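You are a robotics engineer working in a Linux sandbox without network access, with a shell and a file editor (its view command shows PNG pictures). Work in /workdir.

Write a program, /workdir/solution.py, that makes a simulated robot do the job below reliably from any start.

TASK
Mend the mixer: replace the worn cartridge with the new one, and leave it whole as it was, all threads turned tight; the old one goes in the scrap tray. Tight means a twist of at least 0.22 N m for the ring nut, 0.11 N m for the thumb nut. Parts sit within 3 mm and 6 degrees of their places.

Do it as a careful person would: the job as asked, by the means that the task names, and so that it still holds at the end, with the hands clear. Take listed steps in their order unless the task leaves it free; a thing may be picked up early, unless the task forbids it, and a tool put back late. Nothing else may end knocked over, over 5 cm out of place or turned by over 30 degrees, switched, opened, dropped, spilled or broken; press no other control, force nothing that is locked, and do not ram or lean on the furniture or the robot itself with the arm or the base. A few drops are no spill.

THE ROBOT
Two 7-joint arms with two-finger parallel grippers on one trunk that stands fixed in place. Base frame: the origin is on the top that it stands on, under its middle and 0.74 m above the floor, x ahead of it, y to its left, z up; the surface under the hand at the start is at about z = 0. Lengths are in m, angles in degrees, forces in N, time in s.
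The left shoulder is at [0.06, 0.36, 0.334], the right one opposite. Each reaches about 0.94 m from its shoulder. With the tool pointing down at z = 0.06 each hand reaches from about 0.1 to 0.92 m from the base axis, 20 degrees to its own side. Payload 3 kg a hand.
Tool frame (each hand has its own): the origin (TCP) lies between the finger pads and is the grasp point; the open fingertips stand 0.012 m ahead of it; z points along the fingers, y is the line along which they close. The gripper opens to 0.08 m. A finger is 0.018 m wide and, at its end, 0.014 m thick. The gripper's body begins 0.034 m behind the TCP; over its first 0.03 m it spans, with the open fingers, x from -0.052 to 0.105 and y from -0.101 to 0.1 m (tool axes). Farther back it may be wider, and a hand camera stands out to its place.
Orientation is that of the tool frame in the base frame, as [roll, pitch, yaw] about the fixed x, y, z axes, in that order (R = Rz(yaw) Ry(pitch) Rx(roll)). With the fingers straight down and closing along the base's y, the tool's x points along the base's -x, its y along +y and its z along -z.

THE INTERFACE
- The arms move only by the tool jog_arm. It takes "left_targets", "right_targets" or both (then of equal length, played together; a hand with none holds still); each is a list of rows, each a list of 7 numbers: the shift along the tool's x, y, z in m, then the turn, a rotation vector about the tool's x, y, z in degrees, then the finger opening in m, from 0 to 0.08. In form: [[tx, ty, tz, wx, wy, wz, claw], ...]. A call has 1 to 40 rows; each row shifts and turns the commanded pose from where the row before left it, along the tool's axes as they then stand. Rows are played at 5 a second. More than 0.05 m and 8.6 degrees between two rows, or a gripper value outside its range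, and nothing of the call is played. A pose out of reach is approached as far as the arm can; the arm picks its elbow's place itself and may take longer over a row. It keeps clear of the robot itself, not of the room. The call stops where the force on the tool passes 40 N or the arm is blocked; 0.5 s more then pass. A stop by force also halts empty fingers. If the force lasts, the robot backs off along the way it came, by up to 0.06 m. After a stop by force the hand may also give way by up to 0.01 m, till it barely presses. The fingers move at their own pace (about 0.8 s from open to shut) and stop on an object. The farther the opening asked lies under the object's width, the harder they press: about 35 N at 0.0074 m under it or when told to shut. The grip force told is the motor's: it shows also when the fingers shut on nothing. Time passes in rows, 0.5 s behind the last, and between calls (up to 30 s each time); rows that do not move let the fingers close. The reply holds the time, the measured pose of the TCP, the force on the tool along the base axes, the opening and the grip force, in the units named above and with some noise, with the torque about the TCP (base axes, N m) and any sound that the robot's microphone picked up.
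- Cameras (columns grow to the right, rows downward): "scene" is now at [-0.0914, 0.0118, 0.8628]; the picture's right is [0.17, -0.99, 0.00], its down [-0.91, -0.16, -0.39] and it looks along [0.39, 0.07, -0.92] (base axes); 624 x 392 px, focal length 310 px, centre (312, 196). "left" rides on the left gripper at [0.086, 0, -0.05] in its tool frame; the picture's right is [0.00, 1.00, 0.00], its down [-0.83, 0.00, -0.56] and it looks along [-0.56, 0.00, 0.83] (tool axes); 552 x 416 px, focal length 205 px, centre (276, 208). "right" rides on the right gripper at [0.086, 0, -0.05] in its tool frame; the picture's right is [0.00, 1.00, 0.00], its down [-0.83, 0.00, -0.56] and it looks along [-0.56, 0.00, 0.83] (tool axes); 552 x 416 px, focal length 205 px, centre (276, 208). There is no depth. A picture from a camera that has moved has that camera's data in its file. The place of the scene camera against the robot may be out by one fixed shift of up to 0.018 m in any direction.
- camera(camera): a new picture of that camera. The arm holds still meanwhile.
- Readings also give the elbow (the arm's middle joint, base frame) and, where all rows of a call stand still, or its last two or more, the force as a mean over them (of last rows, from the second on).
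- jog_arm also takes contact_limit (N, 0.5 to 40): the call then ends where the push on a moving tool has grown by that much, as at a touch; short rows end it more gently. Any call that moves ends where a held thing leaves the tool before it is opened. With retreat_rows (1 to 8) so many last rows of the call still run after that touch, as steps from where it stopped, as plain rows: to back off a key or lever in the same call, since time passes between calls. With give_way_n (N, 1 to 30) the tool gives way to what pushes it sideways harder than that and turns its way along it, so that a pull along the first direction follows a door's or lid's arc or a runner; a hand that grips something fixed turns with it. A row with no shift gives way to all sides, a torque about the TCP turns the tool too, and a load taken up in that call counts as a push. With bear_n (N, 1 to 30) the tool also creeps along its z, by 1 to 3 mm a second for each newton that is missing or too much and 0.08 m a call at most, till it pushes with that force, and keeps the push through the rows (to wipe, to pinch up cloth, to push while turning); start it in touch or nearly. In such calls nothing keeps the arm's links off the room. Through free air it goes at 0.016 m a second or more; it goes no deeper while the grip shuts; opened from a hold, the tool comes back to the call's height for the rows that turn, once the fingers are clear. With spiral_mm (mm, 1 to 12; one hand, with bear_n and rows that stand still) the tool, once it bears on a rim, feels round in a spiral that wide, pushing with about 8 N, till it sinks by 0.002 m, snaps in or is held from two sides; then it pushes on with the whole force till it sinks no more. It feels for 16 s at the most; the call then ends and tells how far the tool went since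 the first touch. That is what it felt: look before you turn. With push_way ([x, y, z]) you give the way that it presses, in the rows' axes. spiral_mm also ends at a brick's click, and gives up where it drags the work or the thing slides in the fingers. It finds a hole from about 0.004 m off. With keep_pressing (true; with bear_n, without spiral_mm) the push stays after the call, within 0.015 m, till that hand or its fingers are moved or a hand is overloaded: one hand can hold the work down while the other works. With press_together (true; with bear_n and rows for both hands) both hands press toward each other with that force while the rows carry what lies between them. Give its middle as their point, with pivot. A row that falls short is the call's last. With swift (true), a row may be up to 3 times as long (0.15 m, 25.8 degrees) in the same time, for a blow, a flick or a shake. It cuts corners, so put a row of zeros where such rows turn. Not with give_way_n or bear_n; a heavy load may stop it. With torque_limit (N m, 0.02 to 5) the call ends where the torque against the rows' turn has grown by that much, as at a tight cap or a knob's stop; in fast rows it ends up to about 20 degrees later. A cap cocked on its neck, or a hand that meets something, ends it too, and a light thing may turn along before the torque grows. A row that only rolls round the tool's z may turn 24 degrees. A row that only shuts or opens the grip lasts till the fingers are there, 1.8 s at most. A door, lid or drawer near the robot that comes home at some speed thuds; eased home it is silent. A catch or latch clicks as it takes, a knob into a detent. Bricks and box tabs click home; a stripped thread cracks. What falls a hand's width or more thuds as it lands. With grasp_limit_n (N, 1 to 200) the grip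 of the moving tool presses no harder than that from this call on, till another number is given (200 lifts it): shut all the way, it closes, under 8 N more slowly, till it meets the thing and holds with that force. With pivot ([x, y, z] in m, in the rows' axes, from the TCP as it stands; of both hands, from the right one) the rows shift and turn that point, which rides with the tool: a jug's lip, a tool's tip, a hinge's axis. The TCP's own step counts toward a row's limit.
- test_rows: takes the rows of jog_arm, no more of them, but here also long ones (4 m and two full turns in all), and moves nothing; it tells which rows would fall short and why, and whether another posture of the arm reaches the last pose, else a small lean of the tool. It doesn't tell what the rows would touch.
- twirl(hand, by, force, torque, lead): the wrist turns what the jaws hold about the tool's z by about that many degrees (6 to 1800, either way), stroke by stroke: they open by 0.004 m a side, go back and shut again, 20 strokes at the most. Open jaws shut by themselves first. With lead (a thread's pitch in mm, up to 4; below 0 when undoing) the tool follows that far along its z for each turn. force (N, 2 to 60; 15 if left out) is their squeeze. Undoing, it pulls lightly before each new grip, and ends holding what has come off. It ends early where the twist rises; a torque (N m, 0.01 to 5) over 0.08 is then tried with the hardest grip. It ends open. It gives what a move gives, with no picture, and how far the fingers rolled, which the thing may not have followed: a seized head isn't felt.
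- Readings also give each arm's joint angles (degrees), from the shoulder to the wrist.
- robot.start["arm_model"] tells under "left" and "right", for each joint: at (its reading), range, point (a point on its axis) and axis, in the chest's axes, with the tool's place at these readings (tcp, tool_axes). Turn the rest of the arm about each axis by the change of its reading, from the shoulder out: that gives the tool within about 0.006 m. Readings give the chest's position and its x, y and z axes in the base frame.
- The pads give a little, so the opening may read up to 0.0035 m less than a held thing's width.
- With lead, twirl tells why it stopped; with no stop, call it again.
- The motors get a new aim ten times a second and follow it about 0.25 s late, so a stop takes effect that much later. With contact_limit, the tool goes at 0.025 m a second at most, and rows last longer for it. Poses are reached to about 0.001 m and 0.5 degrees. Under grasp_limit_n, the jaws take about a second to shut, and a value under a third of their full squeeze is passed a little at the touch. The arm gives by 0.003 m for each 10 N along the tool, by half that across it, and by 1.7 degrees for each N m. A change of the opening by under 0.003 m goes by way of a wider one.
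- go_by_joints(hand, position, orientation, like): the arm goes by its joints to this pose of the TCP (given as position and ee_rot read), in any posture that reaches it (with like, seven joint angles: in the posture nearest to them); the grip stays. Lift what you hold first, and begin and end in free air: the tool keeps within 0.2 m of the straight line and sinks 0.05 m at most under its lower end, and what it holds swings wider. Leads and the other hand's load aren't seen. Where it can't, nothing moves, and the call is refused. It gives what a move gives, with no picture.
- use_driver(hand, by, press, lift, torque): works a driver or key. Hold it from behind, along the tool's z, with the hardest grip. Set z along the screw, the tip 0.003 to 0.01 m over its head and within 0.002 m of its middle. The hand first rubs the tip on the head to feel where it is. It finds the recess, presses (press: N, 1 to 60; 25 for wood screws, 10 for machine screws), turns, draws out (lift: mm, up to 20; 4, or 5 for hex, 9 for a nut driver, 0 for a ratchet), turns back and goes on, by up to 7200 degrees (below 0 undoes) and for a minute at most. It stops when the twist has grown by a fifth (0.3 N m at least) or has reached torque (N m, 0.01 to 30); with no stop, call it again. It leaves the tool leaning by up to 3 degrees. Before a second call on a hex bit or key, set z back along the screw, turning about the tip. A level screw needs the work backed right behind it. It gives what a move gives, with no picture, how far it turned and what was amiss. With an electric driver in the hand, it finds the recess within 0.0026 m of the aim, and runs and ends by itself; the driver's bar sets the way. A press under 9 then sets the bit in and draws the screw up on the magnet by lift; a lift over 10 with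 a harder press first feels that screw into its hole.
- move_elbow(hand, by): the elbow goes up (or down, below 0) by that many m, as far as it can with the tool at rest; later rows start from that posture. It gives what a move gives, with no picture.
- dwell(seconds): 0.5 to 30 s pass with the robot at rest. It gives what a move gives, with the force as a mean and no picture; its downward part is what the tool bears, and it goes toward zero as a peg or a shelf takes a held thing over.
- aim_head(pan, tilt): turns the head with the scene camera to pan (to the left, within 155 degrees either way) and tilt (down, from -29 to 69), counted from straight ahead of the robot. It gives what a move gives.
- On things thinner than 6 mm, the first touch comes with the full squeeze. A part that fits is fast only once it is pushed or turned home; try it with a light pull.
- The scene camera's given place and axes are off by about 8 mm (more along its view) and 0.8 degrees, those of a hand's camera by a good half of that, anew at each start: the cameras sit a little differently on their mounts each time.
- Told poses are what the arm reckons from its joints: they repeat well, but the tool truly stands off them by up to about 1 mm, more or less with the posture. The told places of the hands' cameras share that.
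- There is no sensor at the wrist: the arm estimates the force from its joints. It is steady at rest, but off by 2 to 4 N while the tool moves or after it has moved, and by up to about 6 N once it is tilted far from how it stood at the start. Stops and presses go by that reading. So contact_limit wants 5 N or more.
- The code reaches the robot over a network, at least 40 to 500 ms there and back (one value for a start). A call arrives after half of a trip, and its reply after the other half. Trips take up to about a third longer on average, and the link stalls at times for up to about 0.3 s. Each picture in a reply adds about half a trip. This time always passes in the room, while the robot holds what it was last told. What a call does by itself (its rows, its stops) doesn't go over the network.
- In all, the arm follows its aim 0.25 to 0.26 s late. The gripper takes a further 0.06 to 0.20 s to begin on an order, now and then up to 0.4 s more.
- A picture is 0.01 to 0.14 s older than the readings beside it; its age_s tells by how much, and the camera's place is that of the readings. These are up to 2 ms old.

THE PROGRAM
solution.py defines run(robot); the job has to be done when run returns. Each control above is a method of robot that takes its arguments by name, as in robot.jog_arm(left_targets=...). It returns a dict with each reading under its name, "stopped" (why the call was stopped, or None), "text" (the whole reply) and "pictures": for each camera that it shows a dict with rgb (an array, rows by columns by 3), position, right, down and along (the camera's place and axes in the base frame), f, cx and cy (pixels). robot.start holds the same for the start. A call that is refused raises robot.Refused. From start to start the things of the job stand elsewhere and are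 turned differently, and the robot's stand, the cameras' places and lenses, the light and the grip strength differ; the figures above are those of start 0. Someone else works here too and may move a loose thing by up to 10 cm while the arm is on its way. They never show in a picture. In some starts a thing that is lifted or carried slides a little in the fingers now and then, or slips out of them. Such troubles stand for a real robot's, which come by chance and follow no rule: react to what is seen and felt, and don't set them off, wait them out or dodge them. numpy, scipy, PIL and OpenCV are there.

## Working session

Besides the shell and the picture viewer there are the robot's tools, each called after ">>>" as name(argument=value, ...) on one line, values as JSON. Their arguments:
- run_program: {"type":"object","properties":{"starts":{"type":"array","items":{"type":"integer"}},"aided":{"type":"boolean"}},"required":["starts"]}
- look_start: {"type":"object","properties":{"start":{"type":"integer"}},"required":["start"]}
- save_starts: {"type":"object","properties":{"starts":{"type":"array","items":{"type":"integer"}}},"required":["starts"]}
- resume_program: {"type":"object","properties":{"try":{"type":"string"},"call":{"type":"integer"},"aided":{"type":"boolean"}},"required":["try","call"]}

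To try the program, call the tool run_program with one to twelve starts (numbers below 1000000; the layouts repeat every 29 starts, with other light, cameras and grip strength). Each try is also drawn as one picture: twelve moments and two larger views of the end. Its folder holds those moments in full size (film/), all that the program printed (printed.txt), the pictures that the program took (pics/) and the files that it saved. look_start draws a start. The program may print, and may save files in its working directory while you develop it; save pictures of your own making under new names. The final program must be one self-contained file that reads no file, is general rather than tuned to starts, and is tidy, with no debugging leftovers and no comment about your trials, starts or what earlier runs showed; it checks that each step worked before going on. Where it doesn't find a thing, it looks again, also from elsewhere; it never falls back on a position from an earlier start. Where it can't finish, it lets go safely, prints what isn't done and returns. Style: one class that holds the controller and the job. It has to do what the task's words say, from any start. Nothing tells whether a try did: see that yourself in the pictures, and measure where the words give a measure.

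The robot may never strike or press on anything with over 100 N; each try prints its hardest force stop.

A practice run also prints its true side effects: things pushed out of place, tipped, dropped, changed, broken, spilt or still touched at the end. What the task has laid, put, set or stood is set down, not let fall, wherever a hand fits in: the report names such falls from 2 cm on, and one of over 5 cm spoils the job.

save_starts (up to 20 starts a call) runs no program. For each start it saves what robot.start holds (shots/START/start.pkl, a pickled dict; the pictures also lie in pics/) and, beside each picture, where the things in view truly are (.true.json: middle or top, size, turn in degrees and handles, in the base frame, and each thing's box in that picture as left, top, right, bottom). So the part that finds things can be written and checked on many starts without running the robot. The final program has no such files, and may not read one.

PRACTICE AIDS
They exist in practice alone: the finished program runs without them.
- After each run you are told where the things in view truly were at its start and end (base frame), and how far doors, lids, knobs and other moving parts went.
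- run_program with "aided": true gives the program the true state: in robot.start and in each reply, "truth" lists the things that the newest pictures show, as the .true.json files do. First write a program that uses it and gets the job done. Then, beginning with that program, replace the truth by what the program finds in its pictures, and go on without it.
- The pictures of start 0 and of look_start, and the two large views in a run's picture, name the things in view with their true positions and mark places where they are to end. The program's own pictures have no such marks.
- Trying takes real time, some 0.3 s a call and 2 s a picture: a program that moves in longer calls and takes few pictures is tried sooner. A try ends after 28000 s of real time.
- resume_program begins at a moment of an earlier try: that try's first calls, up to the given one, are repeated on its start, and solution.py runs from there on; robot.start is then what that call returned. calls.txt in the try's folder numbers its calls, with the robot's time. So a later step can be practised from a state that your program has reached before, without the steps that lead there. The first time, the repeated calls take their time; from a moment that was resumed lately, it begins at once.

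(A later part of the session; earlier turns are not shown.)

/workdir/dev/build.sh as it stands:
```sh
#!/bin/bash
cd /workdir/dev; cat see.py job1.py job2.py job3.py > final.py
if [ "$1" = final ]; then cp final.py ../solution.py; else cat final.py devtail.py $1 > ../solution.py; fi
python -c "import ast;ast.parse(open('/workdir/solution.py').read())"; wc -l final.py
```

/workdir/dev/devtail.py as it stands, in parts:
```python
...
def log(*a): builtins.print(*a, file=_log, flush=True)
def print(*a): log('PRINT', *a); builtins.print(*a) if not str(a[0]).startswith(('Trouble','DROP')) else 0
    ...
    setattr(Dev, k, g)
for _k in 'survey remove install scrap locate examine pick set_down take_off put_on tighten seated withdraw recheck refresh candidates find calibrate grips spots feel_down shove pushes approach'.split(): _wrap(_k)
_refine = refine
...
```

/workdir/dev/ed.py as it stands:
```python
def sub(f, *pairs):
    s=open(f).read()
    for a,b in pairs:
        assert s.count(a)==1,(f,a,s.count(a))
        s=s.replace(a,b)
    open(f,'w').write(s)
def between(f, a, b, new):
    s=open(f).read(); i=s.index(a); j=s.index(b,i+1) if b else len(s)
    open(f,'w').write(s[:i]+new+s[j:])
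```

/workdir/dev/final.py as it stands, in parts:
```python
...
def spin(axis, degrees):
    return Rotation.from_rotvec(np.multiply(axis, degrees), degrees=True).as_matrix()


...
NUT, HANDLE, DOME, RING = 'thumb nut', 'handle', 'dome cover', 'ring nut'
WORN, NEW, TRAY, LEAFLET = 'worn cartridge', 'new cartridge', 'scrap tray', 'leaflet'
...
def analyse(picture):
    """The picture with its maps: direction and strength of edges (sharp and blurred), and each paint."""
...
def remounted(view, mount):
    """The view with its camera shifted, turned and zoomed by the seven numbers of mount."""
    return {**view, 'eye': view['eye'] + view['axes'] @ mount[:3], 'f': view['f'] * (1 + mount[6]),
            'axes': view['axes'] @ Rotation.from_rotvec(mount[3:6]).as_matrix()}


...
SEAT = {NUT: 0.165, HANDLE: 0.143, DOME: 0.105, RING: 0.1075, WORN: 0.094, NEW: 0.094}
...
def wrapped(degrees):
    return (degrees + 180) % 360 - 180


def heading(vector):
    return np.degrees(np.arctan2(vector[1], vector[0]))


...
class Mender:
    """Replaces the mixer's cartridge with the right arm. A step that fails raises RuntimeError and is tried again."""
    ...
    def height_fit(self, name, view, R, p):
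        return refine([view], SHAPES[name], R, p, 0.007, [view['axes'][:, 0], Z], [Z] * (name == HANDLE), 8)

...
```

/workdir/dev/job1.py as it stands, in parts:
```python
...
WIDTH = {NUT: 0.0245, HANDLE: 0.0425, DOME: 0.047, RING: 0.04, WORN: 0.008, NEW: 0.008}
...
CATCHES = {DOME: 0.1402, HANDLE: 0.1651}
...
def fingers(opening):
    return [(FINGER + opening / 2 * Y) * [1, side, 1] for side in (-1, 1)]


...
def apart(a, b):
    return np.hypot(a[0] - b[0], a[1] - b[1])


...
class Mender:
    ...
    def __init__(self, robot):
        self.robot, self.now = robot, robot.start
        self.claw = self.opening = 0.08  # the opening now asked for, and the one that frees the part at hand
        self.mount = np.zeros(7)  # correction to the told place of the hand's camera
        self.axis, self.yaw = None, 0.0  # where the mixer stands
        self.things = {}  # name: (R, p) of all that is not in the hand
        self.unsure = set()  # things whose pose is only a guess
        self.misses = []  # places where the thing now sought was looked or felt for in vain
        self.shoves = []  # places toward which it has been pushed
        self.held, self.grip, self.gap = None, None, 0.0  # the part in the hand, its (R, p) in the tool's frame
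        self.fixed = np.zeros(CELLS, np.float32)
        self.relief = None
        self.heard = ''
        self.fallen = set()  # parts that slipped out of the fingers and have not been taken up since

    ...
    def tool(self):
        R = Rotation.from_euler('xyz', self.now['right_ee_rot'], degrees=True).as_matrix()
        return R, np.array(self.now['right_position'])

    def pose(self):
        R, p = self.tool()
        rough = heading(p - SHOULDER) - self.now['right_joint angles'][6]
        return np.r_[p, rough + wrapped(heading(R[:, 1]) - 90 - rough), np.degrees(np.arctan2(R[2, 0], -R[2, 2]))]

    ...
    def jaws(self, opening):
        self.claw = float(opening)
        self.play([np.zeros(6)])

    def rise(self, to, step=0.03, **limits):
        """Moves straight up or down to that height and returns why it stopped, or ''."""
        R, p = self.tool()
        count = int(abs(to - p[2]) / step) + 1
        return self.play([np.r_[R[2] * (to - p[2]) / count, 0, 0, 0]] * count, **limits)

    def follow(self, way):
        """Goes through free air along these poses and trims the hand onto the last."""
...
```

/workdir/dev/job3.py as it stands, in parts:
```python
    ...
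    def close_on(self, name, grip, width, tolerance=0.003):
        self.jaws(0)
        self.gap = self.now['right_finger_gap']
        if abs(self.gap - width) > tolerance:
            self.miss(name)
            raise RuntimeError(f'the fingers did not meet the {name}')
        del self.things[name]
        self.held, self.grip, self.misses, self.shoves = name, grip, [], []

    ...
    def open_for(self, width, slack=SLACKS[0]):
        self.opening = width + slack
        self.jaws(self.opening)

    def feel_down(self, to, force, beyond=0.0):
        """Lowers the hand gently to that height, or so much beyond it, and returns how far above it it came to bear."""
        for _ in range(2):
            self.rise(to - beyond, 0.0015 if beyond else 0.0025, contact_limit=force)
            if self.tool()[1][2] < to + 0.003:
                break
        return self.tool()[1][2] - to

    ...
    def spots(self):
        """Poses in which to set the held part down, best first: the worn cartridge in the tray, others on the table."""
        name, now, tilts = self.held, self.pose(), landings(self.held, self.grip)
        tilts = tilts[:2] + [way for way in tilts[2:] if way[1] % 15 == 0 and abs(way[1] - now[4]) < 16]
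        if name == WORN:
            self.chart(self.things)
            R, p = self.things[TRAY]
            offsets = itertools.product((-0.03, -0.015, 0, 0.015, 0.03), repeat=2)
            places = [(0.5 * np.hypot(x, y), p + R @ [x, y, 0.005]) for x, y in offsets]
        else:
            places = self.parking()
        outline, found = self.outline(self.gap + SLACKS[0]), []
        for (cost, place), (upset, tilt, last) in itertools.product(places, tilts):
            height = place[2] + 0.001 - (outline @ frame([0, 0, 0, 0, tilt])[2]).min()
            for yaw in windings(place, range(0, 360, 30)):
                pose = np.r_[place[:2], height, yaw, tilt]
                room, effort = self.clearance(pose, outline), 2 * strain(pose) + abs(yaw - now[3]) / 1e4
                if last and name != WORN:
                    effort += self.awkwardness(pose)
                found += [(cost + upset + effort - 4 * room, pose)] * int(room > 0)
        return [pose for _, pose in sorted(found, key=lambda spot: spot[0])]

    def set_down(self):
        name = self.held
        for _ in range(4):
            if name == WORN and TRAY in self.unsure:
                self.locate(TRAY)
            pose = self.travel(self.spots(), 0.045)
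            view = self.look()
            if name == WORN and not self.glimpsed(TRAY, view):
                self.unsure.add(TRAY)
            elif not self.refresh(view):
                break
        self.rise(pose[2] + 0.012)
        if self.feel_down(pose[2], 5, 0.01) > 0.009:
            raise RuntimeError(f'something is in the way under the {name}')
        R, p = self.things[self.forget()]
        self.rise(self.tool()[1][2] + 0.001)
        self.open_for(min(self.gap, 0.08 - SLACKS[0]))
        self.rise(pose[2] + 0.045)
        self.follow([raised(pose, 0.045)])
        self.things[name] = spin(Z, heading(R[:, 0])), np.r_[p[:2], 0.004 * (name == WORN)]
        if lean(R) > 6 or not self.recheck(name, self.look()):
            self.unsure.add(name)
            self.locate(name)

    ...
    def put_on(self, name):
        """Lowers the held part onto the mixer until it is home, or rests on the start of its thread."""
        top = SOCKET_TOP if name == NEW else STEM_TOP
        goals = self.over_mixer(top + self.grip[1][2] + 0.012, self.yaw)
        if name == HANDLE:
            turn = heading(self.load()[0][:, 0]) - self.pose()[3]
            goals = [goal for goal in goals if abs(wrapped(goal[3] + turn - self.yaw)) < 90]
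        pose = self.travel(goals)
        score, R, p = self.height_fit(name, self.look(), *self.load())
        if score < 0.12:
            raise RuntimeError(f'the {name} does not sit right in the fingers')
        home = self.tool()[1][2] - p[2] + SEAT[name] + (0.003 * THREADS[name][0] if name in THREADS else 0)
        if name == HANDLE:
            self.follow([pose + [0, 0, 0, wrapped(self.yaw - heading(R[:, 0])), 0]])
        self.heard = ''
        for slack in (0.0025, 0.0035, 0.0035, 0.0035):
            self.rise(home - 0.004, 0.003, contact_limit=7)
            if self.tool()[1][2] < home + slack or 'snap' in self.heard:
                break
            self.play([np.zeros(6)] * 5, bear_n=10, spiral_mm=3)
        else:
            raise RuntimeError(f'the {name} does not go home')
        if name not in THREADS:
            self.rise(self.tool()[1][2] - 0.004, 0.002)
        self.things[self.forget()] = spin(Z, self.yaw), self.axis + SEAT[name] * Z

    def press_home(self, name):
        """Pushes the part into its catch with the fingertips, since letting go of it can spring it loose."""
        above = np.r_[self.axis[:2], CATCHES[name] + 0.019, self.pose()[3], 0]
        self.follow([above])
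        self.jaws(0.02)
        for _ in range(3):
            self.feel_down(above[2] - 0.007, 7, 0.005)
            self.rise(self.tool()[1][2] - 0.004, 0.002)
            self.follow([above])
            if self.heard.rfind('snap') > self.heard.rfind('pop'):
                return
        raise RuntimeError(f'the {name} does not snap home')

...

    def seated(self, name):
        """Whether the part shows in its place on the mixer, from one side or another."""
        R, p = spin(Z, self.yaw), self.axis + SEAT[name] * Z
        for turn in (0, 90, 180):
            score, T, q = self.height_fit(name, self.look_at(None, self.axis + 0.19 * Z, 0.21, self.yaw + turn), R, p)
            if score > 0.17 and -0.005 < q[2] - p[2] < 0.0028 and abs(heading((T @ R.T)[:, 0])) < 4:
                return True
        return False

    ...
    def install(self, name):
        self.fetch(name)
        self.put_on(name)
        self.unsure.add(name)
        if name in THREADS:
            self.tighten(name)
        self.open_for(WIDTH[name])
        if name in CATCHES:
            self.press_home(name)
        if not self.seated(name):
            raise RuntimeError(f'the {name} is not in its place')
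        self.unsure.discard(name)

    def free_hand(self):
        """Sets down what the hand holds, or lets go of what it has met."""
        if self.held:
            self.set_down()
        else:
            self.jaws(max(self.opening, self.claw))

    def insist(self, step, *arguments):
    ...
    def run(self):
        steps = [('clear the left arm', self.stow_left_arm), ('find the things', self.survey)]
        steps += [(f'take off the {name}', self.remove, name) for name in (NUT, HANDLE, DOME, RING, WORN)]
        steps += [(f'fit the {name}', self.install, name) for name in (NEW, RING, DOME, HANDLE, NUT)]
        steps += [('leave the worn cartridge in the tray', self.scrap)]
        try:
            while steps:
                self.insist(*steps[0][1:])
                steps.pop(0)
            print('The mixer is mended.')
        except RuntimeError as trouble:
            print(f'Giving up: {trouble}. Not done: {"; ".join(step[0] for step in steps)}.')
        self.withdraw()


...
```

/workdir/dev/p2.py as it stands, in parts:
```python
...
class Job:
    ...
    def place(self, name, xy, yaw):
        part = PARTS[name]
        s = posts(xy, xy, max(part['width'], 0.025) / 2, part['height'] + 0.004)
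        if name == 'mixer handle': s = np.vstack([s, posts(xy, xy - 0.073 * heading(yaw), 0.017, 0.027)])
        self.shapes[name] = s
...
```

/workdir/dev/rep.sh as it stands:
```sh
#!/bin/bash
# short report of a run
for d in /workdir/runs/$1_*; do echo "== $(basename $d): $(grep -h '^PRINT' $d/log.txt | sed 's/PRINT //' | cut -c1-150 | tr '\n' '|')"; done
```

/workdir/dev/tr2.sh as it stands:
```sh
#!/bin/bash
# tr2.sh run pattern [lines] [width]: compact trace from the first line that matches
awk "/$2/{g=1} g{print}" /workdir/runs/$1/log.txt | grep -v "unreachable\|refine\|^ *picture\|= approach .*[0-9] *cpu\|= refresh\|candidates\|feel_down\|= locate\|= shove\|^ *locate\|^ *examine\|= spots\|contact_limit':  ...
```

>>> resume_program(try="046_start111", call=372)

```text
start 111: the program ran to its end; ended at 1141 s after 211 calls; force stops 0; side effects: none; picture: runs/056_start111/film.png
truly, at the start (base frame, m): new cartridge middle [0.306, 0.14, 0.04], turned -77.0 degrees; dome cover middle [0.322, 0.03, 0.123], turned -90.0 degrees; mixer handle middle [0.289, 0.03, 0.156], turned -90.0 degrees; thumb nut middle [0.322, 0.03, 0.174], turned -90.0 degrees; scrap top [0.326, -0.185, 0.004], turned -49.0 degrees; leaflet middle [0.584, 0.023, 0.133], turned -92.0 degrees; scrap tray middle [0.326, -0.185, 0.014], turned -49.0 degrees
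truly, at the end (base frame, m): new cartridge middle [0.322, 0.03, 0.133], turned 167.0 degrees; dome cover middle [0.322, 0.03, 0.123], turned -90.0 degrees; mixer handle middle [0.289, 0.029, 0.156], turned -89.0 degrees; thumb nut middle [0.539, -0.326, 0.009], turned -89.0 degrees; worn cartridge middle [0.34, -0.174, 0.044], turned -90.0 degrees; scrap top [0.326, -0.185, 0.004], turned -49.0 degrees; leaflet middle [0.584, 0.023, 0.133], turned -92.0 degrees; scrap tray middle [0.326, -0.185, 0.014], turned -49.0 degrees
0 was latched[pop] open[snap] 180.2/2 183.0/2 184.4/2 184.4/0 177.6/2 177.9/18 180.3/1 183.2/0 183.2/0
1 was latched[pop] open[] 183.3/1 184.4/2 184.4/2 'snap' 177.5/4 177.5/23 179.9/1 183.8/1
2 was latched[pop] open[snap] 180.7/-0 183.6/-0 183.6/-0 177.8/0 177.8/18 179.5/-1 183.7/2
3 was latched[pop] open[] 183.6/0 183.6/1 'snap' 177.9/2 177.8/21 179.8/0 183.1/0 184.0/0
4 was latched[pop] open[snap] 179.7/1 183.6/2 183.5/1 177.6/2 177.6/18 180.6/-1 182.6/1 184.1/1
5 was latched[pop] open[] 183.4/1 184.6/2 184.6/1 184.3/1 'snap' 177.9/2 177.9/24 179.6/1 183.3/1 184.2/1
6 was latched[pop] open[snap] 180.5/2 183.4/1 184.5/2 184.4/2 177.7/0 177.7/18 179.9/0 183.3/1 184.4/-1
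7 was latched[pop] open[] 184.0/1 183.8/1 183.8/1 'snap' 177.7/1 177.7/20 179.7/-0 183.2/1 184.1/3
8 was latched[pop] open[snap] 180.7/2 183.1/1 184.2/0 184.1/1 177.7/0 177.7/18 180.0/1 182.7/1 184.7/1
9 was latched[pop] open[] 183.5/1 184.4/2 184.3/2 'snap' 177.8/2 177.8/18 180.0/0 183.5/-2 183.3/0
10 was latched[pop] open[snap] 180.9/0 183.6/-1 183.5/-0 177.8/2 177.7/19 180.2/1 183.1/0 183.9/1
11 was latched[pop] open[snap] 184.1/2 184.1/2 177.8/1 177.8/16 180.0/1 182.8/-1 184.3/1
12 was latched[pop] open[snap] 179.9/1 184.0/1 183.9/2 177.9/1 177.9/18 179.6/1 183.3/0 184.0/-0
13 was latched[pop] open[] 183.3/-0 184.3/-0 184.3/-0 'snap' 177.7/3 177.7/20 179.9/0 182.8/-0 184.6/-0
```

```bash
cd /workdir/dev; python - <<'E'
from ed import sub
def where(a):
    fs=[f for f in ('see.py','job1.py','job2.py','job3.py') if a in open(f).read()]; assert len(fs)==1,(a,fs); return fs[0]
def s(a,b): sub(where(a),(a,b))
s("""        self.held, self.grip, self.gap = None, None, 0.0  # the part in the hand, its (R, p) in the tool's frame
""","""        self.held, self.grip, self.gap = None, None, 0.0  # the part in the hand, its (R, p) in the tool's frame
        self.bumps = []  # places where it came to bear too early as it was set down
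""")
s("""        self.heard = ''
        self.fallen""","""        self.heard = ''  # the sounds since a part that snaps on was last put on
        self.fallen""")
s("""self.held, self.grip, self.misses, self.shoves = name, grip, [], []""","""self.held, self.grip, self.misses, self.shoves, self.bumps = name, grip, [], [], []""")
s("""            height = place[2] + 0.001 - (outline""","""            cost += sum(10 * max(0.07 - apart(place, bump), 0) for bump in self.bumps)
            height = place[2] + 0.001 - (outline""")
s("""        self.rise(pose[2] + 0.012)
        if self.feel_down(pose[2], 5, 0.01) > 0.009:
            raise""","""        self.feel_down(pose[2] + 0.012, 8)
        # A part that bears too early at a second place as well has slid down in the fingers.
        if self.feel_down(pose[2], 5, 0.01) > 0.009 and not self.bumps:
            self.bumps.append(pose)
            raise""")
s("""        self.heard = ''
        for slack""","""        if name in CATCHES:
            self.heard = ''
        for slack""")
s("""home + slack or 'snap' in self.heard:""","""home + slack or name in CATCHES and self.caught():""")
s("""            if self.heard.rfind('snap') > self.heard.rfind('pop'):
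""","""            if self.caught():
""")
s("""    def press_home(self, name):
""","""    def caught(self):
        \"\"\"Whether a catch was heard to take, and not to give since.\"\"\"
        return self.heard.rfind('snap') > self.heard.rfind('pop')

    def press_home(self, name):
""")
s("""    def free_hand(self):
""","""    def review(self, mend):
        \"\"\"Checks that the handle has not come loose under the thumb nut; returns the steps that mend it if it has.\"\"\"
        if self.caught() and self.seated(HANDLE):
            return []
        if not mend:
            raise RuntimeError('the handle is not in its place')
        self.unsure.add(HANDLE)
        return [*self.exchange([NUT], [HANDLE, NUT]), ('check the handle', self.review, False)]

    def exchange(self, off, on):
        return ([(f'take off the {name}', self.remove, name) for name in off]
                + [(f'fit the {name}', self.install, name) for name in on])

    def free_hand(self):
""")
s("""        steps = [('clear the left arm', self.stow_left_arm), ('find the things', self.survey)]
        steps += [(f'take off the {name}', self.remove, name) for name in (NUT, HANDLE, DOME, RING, WORN)]
        steps += [(f'fit the {name}', self.install, name) for name in (NEW, RING, DOME, HANDLE, NUT)]
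        steps += [('leave the worn cartridge in the tray', self.scrap)]
        try:
            while steps:
                self.insist(*steps[0][1:])
                steps.pop(0)
""","""        steps = [('clear the left arm', self.stow_left_arm), ('find the things', self.survey),
                 *self.exchange([NUT, HANDLE, DOME, RING, WORN], [NEW, RING, DOME, HANDLE, NUT]),
                 ('check the handle', self.review, True), ('leave the worn cartridge in the tray', self.scrap)]
        try:
            while steps:
                steps[:1] = self.insist(*steps[0][1:]) or []
""")
E
sed -i 's/take_off put_on tighten seated withdraw recheck/take_off put_on press_home review tighten seated withdraw recheck/; s/'"'put_on', 'tighten'"'/'"'put_on', 'press_home', 'review', 'tighten'"'/' devtail.py
cat > x4.py <<'E'

class Loose(Dev):
    """Dev only: leaves the handle unlatched once, and lets the handle / dome slide in the fingers."""
    done = False
    def press_home(self, name):
        super().press_home(name)
        if name == HANDLE and not self.done:
            self.done = True; log('SABOTAGE')
            self.open_for(WIDTH[name]); self.follow([np.r_[self.axis[:2], 0.1578, self.pose()[3], 0]]); self.jaws(0)
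            self.rise(0.1628, 0.002); self.rise(0.1595, 0.002); self.open_for(WIDTH[name]); self.rise(0.19)
            log('heard', self.heard); self.heard = 'snap'
    def close_on(self, name, grip, width, tolerance=0.003):
        if name in (HANDLE, WORN) and name not in self.__dict__.setdefault('slid', set()):
            self.slid.add(name); log('SLIDE'); self.rise(self.tool()[1][2] + (0.012 if name == HANDLE else 0.014))
        super().close_on(name, grip, width, tolerance)
def run(robot):
    j = Loose(robot)
    try: j.run()
    except Exception: print(traceback.format_exc())
    print('t', j.now['time_s'], 'pictures', j.n, 'lowest elbow', j.elbow, 'cpu %.0f' % time.process_time())
E
./build.sh x4.py; awk 'length>120' final.py; grep -h "^ *>" ../runs/04*/log.txt | grep -o "\b\(snap\|pop\|thud\|click\|crack\|clunk\|clink\)[a-z, ]*" | sed 's/ stopped.*//' | sort | uniq -c
```

```text
1302 final.py
     80 pop 
     42 snap
      1 snap 
      2 thud 
```

>>> run_program(starts=[61,62,63,64], aided=true)

```text
start 61: the program ran to its end; ended at 1346 s after 568 calls; force stops 0; side effects: none; picture: runs/057_start61/film.png
truly, at the start (base frame, m): new cartridge middle [0.423, 0.04, 0.04], turned -84.0 degrees; dome cover middle [0.322, 0.18, 0.123], turned -90.0 degrees; mixer handle middle [0.289, 0.18, 0.156], turned -90.0 degrees; thumb nut middle [0.322, 0.18, 0.174], turned -90.0 degrees; scrap top [0.345, -0.16, 0.004], turned -65.0 degrees; leaflet middle [0.553, 0.307, 0.133], turned -102.0 degrees; scrap tray middle [0.345, -0.16, 0.014], turned -65.0 degrees
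truly, at the end (base frame, m): new cartridge middle [0.322, 0.18, 0.133], turned -135.0 degrees; dome cover middle [0.322, 0.18, 0.123], turned -90.0 degrees; mixer handle middle [0.289, 0.179, 0.156], turned -89.0 degrees; thumb nut middle [0.322, 0.18, 0.174], turned 6.0 degrees; worn cartridge middle [0.359, -0.121, 0.044], turned -89.0 degrees; scrap top [0.345, -0.16, 0.004], turned -65.0 degrees; leaflet middle [0.553, 0.307, 0.133], turned -102.0 degrees
The mixer is mended.
t 1346.4 pictures 64 lowest elbow (0.498, -0.041, -0.0959) cpu 62

start 62: the program ran to its end; ended at 1038 s after 442 calls; force stops 0; side effects: none; picture: runs/057_start62/film.png
truly, at the start (base frame, m): new cartridge middle [0.219, 0.066, 0.04], turned 121.0 degrees; dome cover middle [0.322, 0.18, 0.123], turned -90.0 degrees; mixer handle middle [0.289, 0.18, 0.156], turned -90.0 degrees; thumb nut middle [0.322, 0.18, 0.174], turned -90.0 degrees; scrap top [0.334, -0.072, 0.004], turned -86.0 degrees; leaflet middle [0.569, 0.089, 0.133], turned -80.0 degrees; scrap tray middle [0.334, -0.072, 0.014], turned -86.0 degrees
truly, at the end (base frame, m): dome cover middle [0.322, 0.18, 0.123], turned -90.0 degrees; mixer handle middle [0.353, 0.167, 0.153], turned 67.0 degrees; thumb nut middle [0.322, 0.18, 0.174], turned -90.0 degrees; worn cartridge middle [0.364, -0.04, 0.044], turned -89.0 degrees; scrap top [0.334, -0.072, 0.004], turned -86.0 degrees; leaflet middle [0.569, 0.089, 0.133], turned -80.0 degrees; scrap tray middle [0.334, -0.072, 0.014], turned -86.0 degrees
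The mixer is mended.
t 1038.4 pictures 48 lowest elbow (0.5261, 0.3039, -0.2601) cpu 41

start 63: the program ran to its end; ended at 1502 s after 571 calls; force stops 0; side effects: none; picture: runs/057_start63/film.png
truly, at the start (base frame, m): new cartridge middle [0.337, 0.074, 0.04], turned 30.0 degrees; dome cover middle [0.372, 0.18, 0.123], turned -90.0 degrees; mixer handle middle [0.339, 0.18, 0.156], turned -90.0 degrees; thumb nut middle [0.372, 0.18, 0.174], turned -90.0 degrees; scrap top [0.247, -0.104, 0.004], turned -67.0 degrees; leaflet middle [0.6, 0.193, 0.133], turned -92.0 degrees
truly, at the end (base frame, m): new cartridge middle [0.372, 0.18, 0.133], turned -40.0 degrees; dome cover middle [0.372, 0.18, 0.123], turned -90.0 degrees; mixer handle middle [0.339, 0.181, 0.156], turned -91.0 degrees; thumb nut middle [0.372, 0.18, 0.174], turned -31.0 degrees; worn cartridge middle [0.205, -0.095, 0.044], turned -30.0 degrees; scrap top [0.247, -0.104, 0.004], turned -68.0 degrees; leaflet middle [0.6, 0.193, 0.133], turned -92.0 degrees
The mixer is mended.
t 1502.2 pictures 63 lowest elbow (0.494, -0.0031, -0.082) cpu 59

start 64: the program ran to its end; ended at 1575 s after 581 calls; force stops 0; side effects: none; picture: runs/057_start64/film.png
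truly, at the start (base frame, m): new cartridge middle [0.285, 0.158, 0.04], turned -177.0 degrees; dome cover middle [0.372, 0.08, 0.123], turned -90.0 degrees; mixer handle middle [0.339, 0.08, 0.156], turned -90.0 degrees; thumb nut middle [0.372, 0.08, 0.174], turned -90.0 degrees; scrap top [0.251, -0.168, 0.004], turned -99.0 degrees; leaflet middle [0.645, 0.169, 0.133], turned -93.0 degrees
truly, at the end (base frame, m): dome cover middle [0.372, 0.08, 0.123], turned -90.0 degrees; mixer handle middle [0.339, 0.08, 0.156], turned -90.0 degrees; thumb nut middle [0.372, 0.08, 0.174], turned -34.0 degrees; worn cartridge middle [0.224, -0.137, 0.044], turned -60.0 degrees; scrap top [0.251, -0.168, 0.004], turned -99.0 degrees; leaflet middle [0.645, 0.169, 0.133], turned -93.0 degrees; scrap tray middle [0.251, -0.168, 0.014], turned -99.0 degrees
The mixer is mended.
t 1575.2 pictures 64 lowest elbow (0.511, 0.24, -0.1529) cpu 73
```

```bash
cd /workdir/dev; ./rep.sh 057; for s in 61 62 63 64; do echo == $s; grep -A14 "^review" ../runs/057_start$s/log.txt | grep "refine\|picture\|= review" | cut -c1-150; done; ls ../runs/057_start62/*.pkl | tail -6; cat crops.py | head -30; ./tr2.sh 057_start62 SLIDE 22
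```

```text
== 057_start61: Trouble: something is in the way under the handle.|Trouble: something is in the way under the worn cartridge.|Trouble: the ring nut is no longer where it was.|The mixer is mended.|t 1346.4 pictures 64 lowest elbow (0.498, -0.041, -0.0959) cpu 62|
== 057_start62: Trouble: something is in the way under the handle.|Trouble: something is in the way under the worn cartridge.|The mixer is mended.|t 1038.4 pictures 48 lowest elbow (0.5261, 0.3039, -0.2601) cpu 41|
== 057_start63: Trouble: something is in the way under the handle.|Trouble: something is in the way under the worn cartridge.|The mixer is mended.|t 1502.2 pictures 63 lowest elbow (0.494, -0.0031, -0.082) cpu 59|
== 057_start64: Trouble: something is in the way under the handle.|Trouble: something is in the way under the worn cartridge.|Trouble: the handle slipped out of the fingers.|The mixer is mended.|t 1575.2 pictures 64 lowest elbow (0.511, 0.24, -0.1529) cpu 73|
== 61
    picture 48 at [ 0.322  0.18   0.232 -0.5    0.2  ]
        refine (0.14 lean 0 [0.3215 0.1834 0.1392]) moved [ 0.   3.4 -3.8] turn -0.4
    picture 49 at [ 0.321  0.18   0.232 89.6   -0.2  ]
        refine (0.10 lean 0 [0.3193 0.1839 0.1459]) moved [-2.2  3.9  2.9] turn 8.4
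    picture 50 at [  0.321   0.18    0.232 179.7     0.4  ]
        refine (0.16 lean 0 [0.3211 0.1796 0.1397]) moved [-0.4 -0.4 -3.3] turn -10.5
  = review -> [4: [3: take off the thumb nut <bound method Mender.remove of <<run_path>.Loose object at 0x7fb5a82e0ec0>>] [3: fit the handle <bound me
    picture 62 at [ 0.322  0.18   0.232 -0.301 -0.3  ]
        refine (0.31 lean 0 [0.3215 0.1799 0.1425]) moved [-0.  -0.1 -0.5] turn 1.7
  = review -> [0: ]  cpu 0.2
    picture 63 at [ 0.371 -0.143  0.22  -0.2   -0.   ]
        refine (0.73 lean 0 [ 0.3425 -0.1591  0.    ]) moved [-2.6  1.6  0. ] turn -0.5
== 62
    picture 44 at [0.322 0.18  0.232 0.    0.1  ]
        refine (0.14 lean 0 [0.3225 0.1785 0.1412]) moved [-0.  -1.3 -1.8] turn 1.0
    picture 45 at [ 0.322  0.18   0.232 90.    -0.   ]
        refine (0.11 lean 0 [0.3275 0.1848 0.1458]) moved [5.  5.  2.8] turn 11.1
    picture 46 at [  0.322   0.18    0.232 179.9     0.1  ]
        refine (0.18 lean 0 [0.3225 0.1796 0.1404]) moved [-0.  -0.2 -2.6] turn -3.6
  = review -> [0: ]  cpu 0.6
== 63
    picture 47 at [ 0.372  0.181  0.232 -0.301  0.4  ]
        refine (0.13 lean 0 [0.3719 0.1808 0.1489]) moved [-0.   0.4  5.9] turn 0.6
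    picture 48 at [ 0.372  0.18   0.232 90.001  0.2  ]
        refine (0.08 lean 0 [0.3703 0.1801 0.1493]) moved [-1.6 -0.3  6.3] turn -0.7
    picture 49 at [  0.372   0.18    0.233 180.      0.   ]
        refine (0.16 lean 0 [0.3716 0.1822 0.1437]) moved [-0.3  1.8  0.7] turn 8.0
  = review -> [4: [3: take off the thumb nut <bound method Mender.remove of <<run_path>.Loose object at 0x7f1943798ec0>>] [3: fit the handle <bound me
    picture 61 at [0.372 0.181 0.232 0.1   0.2  ]
        refine (0.29 lean 0 [0.3719 0.1808 0.143 ]) moved [-0.   0.4 -0. ] turn -1.4
  = review -> [0: ]  cpu 0.2
    picture 62 at [ 0.286 -0.054  0.22  -0.3   -0.2  ]
        refine (0.68 lean 0 [ 0.2481 -0.1023  0.    ]) moved [-0.4  2.3  0. ] turn -0.0
== 64
    picture 48 at [ 0.373  0.08   0.232 -0.2    0.2  ]
        refine (0.14 lean 0 [0.3729 0.0798 0.1489]) moved [-0.  -0.   5.9] turn 0.4
    picture 49 at [ 0.374  0.08   0.233 89.601  0.3  ]
        refine (0.08 lean 0 [0.3716 0.0839 0.1456]) moved [-1.3  4.1  2.6] turn 9.0
    picture 50 at [  0.373   0.08    0.232 180.3     0.   ]
        refine (0.15 lean 0 [0.3726 0.0801 0.1382]) moved [-0.3  0.3 -4.8] turn -8.0
  = review -> [4: [3: take off the thumb nut <bound method Mender.remove of <<run_path>.Loose object at 0x7f3dd759cec0>>] [3: fit the handle <bound me
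    picture 62 at [0.373 0.08  0.232 0.1   0.2  ]
        refine (0.26 lean 0 [0.3729 0.0792 0.1425]) moved [-0.  -0.6 -0.5] turn -0.8
  = review -> [0: ]  cpu 0.2
    picture 63 at [ 0.27  -0.092  0.22  -0.3    0.   ]
        refine (0.76 lean 0 [ 0.2514 -0.1664  0.    ]) moved [-4.5 -0.5  0. ] turn 0.2
../runs/057_start62/v043_seated_thumbnut.pkl
../runs/057_start62/v044_seated_handle.pkl
../runs/057_start62/v045_seated_handle.pkl
../runs/057_start62/v046_seated_handle.pkl
../runs/057_start62/v047_locate_scraptray.pkl
../runs/057_start62/v048_locate_worncartridge.pkl
# crops.py run name pic pic ... : crops round the true place
from t_drop import *
r,name=sys.argv[1],LAB[sys.argv[2]]; ims=[]
ks=list(map(int,sys.argv[3:]))
for k in ks:
    d=load(glob.glob(f'/workdir/runs/{r}/v{k:03d}*')[0]); j,v=setup(d); t=tr(d,TN[name]); im=d['rgb'][:,:,::-1].copy()
    if not t: continue
    u=j.uncluttered(v,name); c=project(v,np.array(t['centre'])); 
    s,R,p=truepose(name,t,v); E,Pa=facing(v,SHAPES[name],R,p)
    print(k,'d %.2f'%np.linalg.norm(p-v['eye']),'edge %.2f masked %.2f paint %.2f'%(edge_fit(v,E,p[None])[0],edge_fit(u,E,p[None])[0],paint_fit(v,Pa,p[None])[0]))
    cut=lambda a: cv2.resize(cv2.getRectSubPix(a,(100,100),tuple(map(float,c))),(300,300),interpolation=cv2.INTER_CUBIC)
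    m=im.copy(); m[np.abs(u['edges']).sum(2)==0]//=3
    pa=np.max([v['paints'][q] for q in np.unique(Pa[:,12])],0)
    ims.append(np.vstack([cut(im),cut(np.dstack([(pa*255).astype(np.uint8)]*2+[np.uint8(np.abs(u['edges']).sum(2)==0)*160]))]))
cv2.imwrite('/workdir/pics/m1.png',np.hstack(ims))
SLIDE
 > jog_arm {'contact_limit': 35} t=234.2 [ 0.3224 0.18 0.1772 -0.1998 -0.1 ] F=[-0.8, -0.4, -1.4] gap=0.0423 TRUE rel [-33.4 0. -13.2] tilt 0 yaw -90.0 pop 
 = take_off -> None 
 set_down t=235.5
 > jog_arm {'contact_limit': 8} t=248.1 [ 0.4202 -0.2403 0.0278 0. 0. ] F=[-0.9, -0.4, -1.6] gap=0.0423 TRUE rel [-34.2 0.3 -13.8] tilt 0 yaw -90.0 
 > jog_arm {'contact_limit': 5} t=249.3 [ 0.4201 -0.2405 0.0264 0. 0. ] F=[-0.6, 0.0, -0.9] gap=0.0423 TRUE rel [-34.1 0.5 -13.4] tilt 0 yaw -90.0 stopped in row 3 (right hand): TOUCH
 > jog_arm {'contact_limit': 5} t=250.4 [ 0.42 -0.2405 0.0264 -0.1 0. ] F=[0.5, 0.1, -1.2] gap=0.0423 TRUE rel [-34. 0.5 -13.4] tilt 0 yaw -90.0 stopped in row 2 (right hand): TOUCH
PRINT Trouble: something is in the way under the handle.
set_down t=250.4
 > jog_arm {'contact_limit': 8} t=258.1 [ 0.45 -0.3892 0.028 0. 0. ] F=[-0.2, -0.6, -2.0] gap=0.0423 TRUE rel [-34. 0.2 -14. ] tilt 0 yaw -90.0 
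 > jog_arm {'contact_limit': 5} t=259.5 [ 0.4501 -0.3891 0.0264 0. 0. ] F=[-0.2, 0.5, -0.2] gap=0.0423 TRUE rel [-34.1 0.1 -13.4] tilt 0 yaw -90.0 stopped in row 4 (right hand): TOUCH
 > jog_arm {'contact_limit': 5} t=260.6 [ 0.4499 -0.3892 0.0264 -0.1 0. ] F=[-0.1, -0.2, -1.5] gap=0.0423 TRUE rel [-33.9 0.2 -13.4] tilt 0 yaw -90.0 stopped in row 2 (right hand): TOUCH
 = recheck handle view -> True ERR [ 0.2 -0.6 -0. ] tilt 0/0 
 = set_down -> None 
remove handle t=266.8
 = remove -> None 
remove dome cover t=266.8
 take_off dome cover t=266.8
 > jog_arm {'contact_limit': 8} t=279.5 [ 0.3227 0.1797 0.1408 -0.1 -0.2 ] F=[0.5, -0.4, -0.6] gap=0.0693 
 > jog_arm {'contact_limit': 35} t=284.1 [ 0.3225 0.1795 0.1485 -0.1 0. ] F=[0.8, 0.4, -2.5] gap=0.0465 TRUE rel [ -0.5 -0.5 -17.5] tilt 0 yaw -90.0 pop 
 = take_off -> None 
 set_down t=286.4
```

```bash
cd /workdir/dev; cat > t_rev.py <<'E'
import glob,pickle,sys,cv2,numpy as np
from final import *
def load(f):
    d=pickle.load(open(f,'rb')); d['rgb']=cv2.imdecode(d['png'],1)[:,:,::-1]; return d
rows=[]
for f in sorted(glob.glob('../runs/0[345]*/v*_seated_thumbnut.pkl')+glob.glob('../runs/0[345]*/v*_seated_handle.pkl')):
    d=load(f); st=d.get('state')
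    if not st or not d['truth']: continue
    t=[t for t in d['truth'] if t['name']=='mixer handle']
    if not t: continue
    v=remounted(analyse(d),st['mount']); R,p=spin(Z,st['yaw']),st['axis']+SEAT[HANDLE]*Z
    s,T,q=Mender.height_fit(None,HANDLE,v,R,p)
    nut=any(x['name']=='thumb nut' and x['centre'][2]>0.16 for x in d['truth'])
    rows.append((abs(wrapped(t[0]['yaw']+90))>5,nut,s,(q-p)[2]*1000,heading((T@R.T)[:,0]),f[8:]))
for bad in (0,1):
    for nut in (0,1):
        r=sorted([x[2:] for x in rows if x[:2]==(bad,nut)])
        if r: print('bad',bad,'nut',nut,len(r),'scores',np.round([x[0] for x in r],2),'\n dz',np.percentile([x[1] for x in r],[0,10,90,100]).round(1),'turn',np.percentile([x[2] for x in r],[0,10,90,100]).round(1))
E
python t_rev.py
```

```text
bad 0 nut 0 52 scores [0.36 0.39 0.39 0.4  0.4  0.4  0.4  0.41 0.41 0.41 0.41 0.41 0.41 0.41
 0.42 0.42 0.42 0.42 0.42 0.42 0.42 0.43 0.43 0.43 0.43 0.43 0.43 0.43
 0.43 0.43 0.43 0.43 0.43 0.43 0.43 0.43 0.44 0.44 0.44 0.44 0.44 0.45
 0.45 0.45 0.45 0.45 0.45 0.46 0.46 0.46 0.46 0.47] 
 dz [-0.9 -0.5  0.6  1.5] turn [-1.8 -1.   0.6  1.7]
bad 0 nut 1 49 scores [0.26 0.27 0.27 0.27 0.27 0.27 0.27 0.28 0.28 0.28 0.28 0.28 0.28 0.28
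 0.28 0.29 0.29 0.29 0.29 0.29 0.29 0.29 0.29 0.29 0.3  0.3  0.3  0.3
 0.3  0.3  0.3  0.31 0.31 0.31 0.31 0.31 0.31 0.31 0.31 0.31 0.31 0.32
 0.32 0.32 0.33 0.33 0.33 0.34 0.35] 
 dz [-1.1 -0.5  0.4  1.2] turn [-2.2 -1.1  0.6  1.8]
bad 1 nut 1 16 scores [0.08 0.08 0.1  0.11 0.12 0.13 0.13 0.14 0.14 0.14 0.14 0.14 0.15 0.16
 0.16 0.18] 
 dz [-7.2 -4.3  5.9  6.3] turn [-10.5  -5.8   8.7  11.1]
```

```bash
cd /workdir/dev; python - <<'E'
from ed import sub
sub('job3.py' if 'def seated' in open('job3.py').read() else 'job2.py',
("""        R, p = spin(Z, self.yaw), self.axis + SEAT[name] * Z
        for turn in (0, 90, 180):
""","""        R, p = spin(Z, self.yaw), self.axis + SEAT[name] * Z
        least = 0.22 if name == HANDLE else 0.17  # from above, the spout looks much like the lever
        for turn in (0, 90, 180):
"""),("if score > 0.17 and","if score > least and"))
E
./build.sh final; awk 'length>120' final.py; diff bak/final_045.py final.py; md5sum ../solution.py
```

```text
1303 final.py
274a275,276
> # The parts that snap on, each with the height of its top face when seated.
> CATCHES = {DOME: 0.1402, HANDLE: 0.1651}
415a418
>         self.bumps = []  # places where it came to bear too early as it was set down
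418c421
<         self.heard = ''
---
>         self.heard = ''  # the sounds since a part that snaps on was last put on
816c819
<         self.held, self.grip, self.misses, self.shoves = name, grip, [], []
---
>         self.held, self.grip, self.misses, self.shoves, self.bumps = name, grip, [], [], []
1038a1042
>             cost += sum(10 * max(0.07 - apart(place, bump), 0) for bump in self.bumps)
1059,1060c1063,1066
<         self.rise(pose[2] + 0.012)
<         if self.feel_down(pose[2], 5, 0.01) > 0.009:
---
>         self.feel_down(pose[2] + 0.012, 8)
>         # A part that bears too early at a second place as well has slid down in the fingers.
>         if self.feel_down(pose[2], 5, 0.01) > 0.009 and not self.bumps:
>             self.bumps.append(pose)
1116c1122,1123
<         self.heard = ''
---
>         if name in CATCHES:
>             self.heard = ''
1119c1126
<             if self.tool()[1][2] < home + slack or 'snap' in self.heard:
---
>             if self.tool()[1][2] < home + slack or name in CATCHES and self.caught():
1126,1128d1132
<             self.rise(self.tool()[1][2] + 0.004)
<         if name in (DOME, HANDLE) and 'snap' not in self.heard:
<             raise RuntimeError(f'the {name} does not snap home')
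1130a1135,1151
>     def caught(self):
>         """Whether a catch was heard to take, and not to give since."""
>         return self.heard.rfind('snap') > self.heard.rfind('pop')
> 
>     def press_home(self, name):
>         """Pushes the part into its catch with the fingertips, since letting go of it can spring it loose."""
>         above = np.r_[self.axis[:2], CATCHES[name] + 0.019, self.pose()[3], 0]
>         self.follow([above])
>         self.jaws(0.02)
>         for _ in range(3):
>             self.feel_down(above[2] - 0.007, 7, 0.005)
>             self.rise(self.tool()[1][2] - 0.004, 0.002)
>             self.follow([above])
>             if self.caught():
>                 return
>         raise RuntimeError(f'the {name} does not snap home')
> 
1156a1178
>         least = 0.22 if name == HANDLE else 0.17  # from above, the spout looks much like the lever
1159c1181
<             if score > 0.17 and -0.005 < q[2] - p[2] < 0.0028 and abs(heading((T @ R.T)[:, 0])) < 4:
---
>             if score > least and -0.005 < q[2] - p[2] < 0.0028 and abs(heading((T @ R.T)[:, 0])) < 4:
1208a1231,1232
>         if name in CATCHES:
>             self.press_home(name)
1212a1237,1249
>     def review(self, mend):
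>         """Checks that the handle has not come loose under the thumb nut; returns the steps that mend it if it has."""
>         if self.caught() and self.seated(HANDLE):
>             return []
>         if not mend:
>             raise RuntimeError('the handle is not in its place')
>         self.unsure.add(HANDLE)
>         return [*self.exchange([NUT], [HANDLE, NUT]), ('check the handle', self.review, False)]
> 
>     def exchange(self, off, on):
>         return ([(f'take off the {name}', self.remove, name) for name in off]
>                 + [(f'fit the {name}', self.install, name) for name in on])
> 
1253,1256c1290,1292
<         steps = [('clear the left arm', self.stow_left_arm), ('find the things', self.survey)]
<         steps += [(f'take off the {name}', self.remove, name) for name in (NUT, HANDLE, DOME, RING, WORN)]
<         steps += [(f'fit the {name}', self.install, name) for name in (NEW, RING, DOME, HANDLE, NUT)]
<         steps += [('leave the worn cartridge in the tray', self.scrap)]
---
>         steps = [('clear the left arm', self.stow_left_arm), ('find the things', self.survey),
>                  *self.exchange([NUT, HANDLE, DOME, RING, WORN], [NEW, RING, DOME, HANDLE, NUT]),
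>                  ('check the handle', self.review, True), ('leave the worn cartridge in the tray', self.scrap)]
1259,1260c1295
<                 self.insist(*steps[0][1:])
<                 steps.pop(0)
---
>                 steps[:1] = self.insist(*steps[0][1:]) or []
94bc80463b4503403b794986026d2b2a  ../solution.py
```

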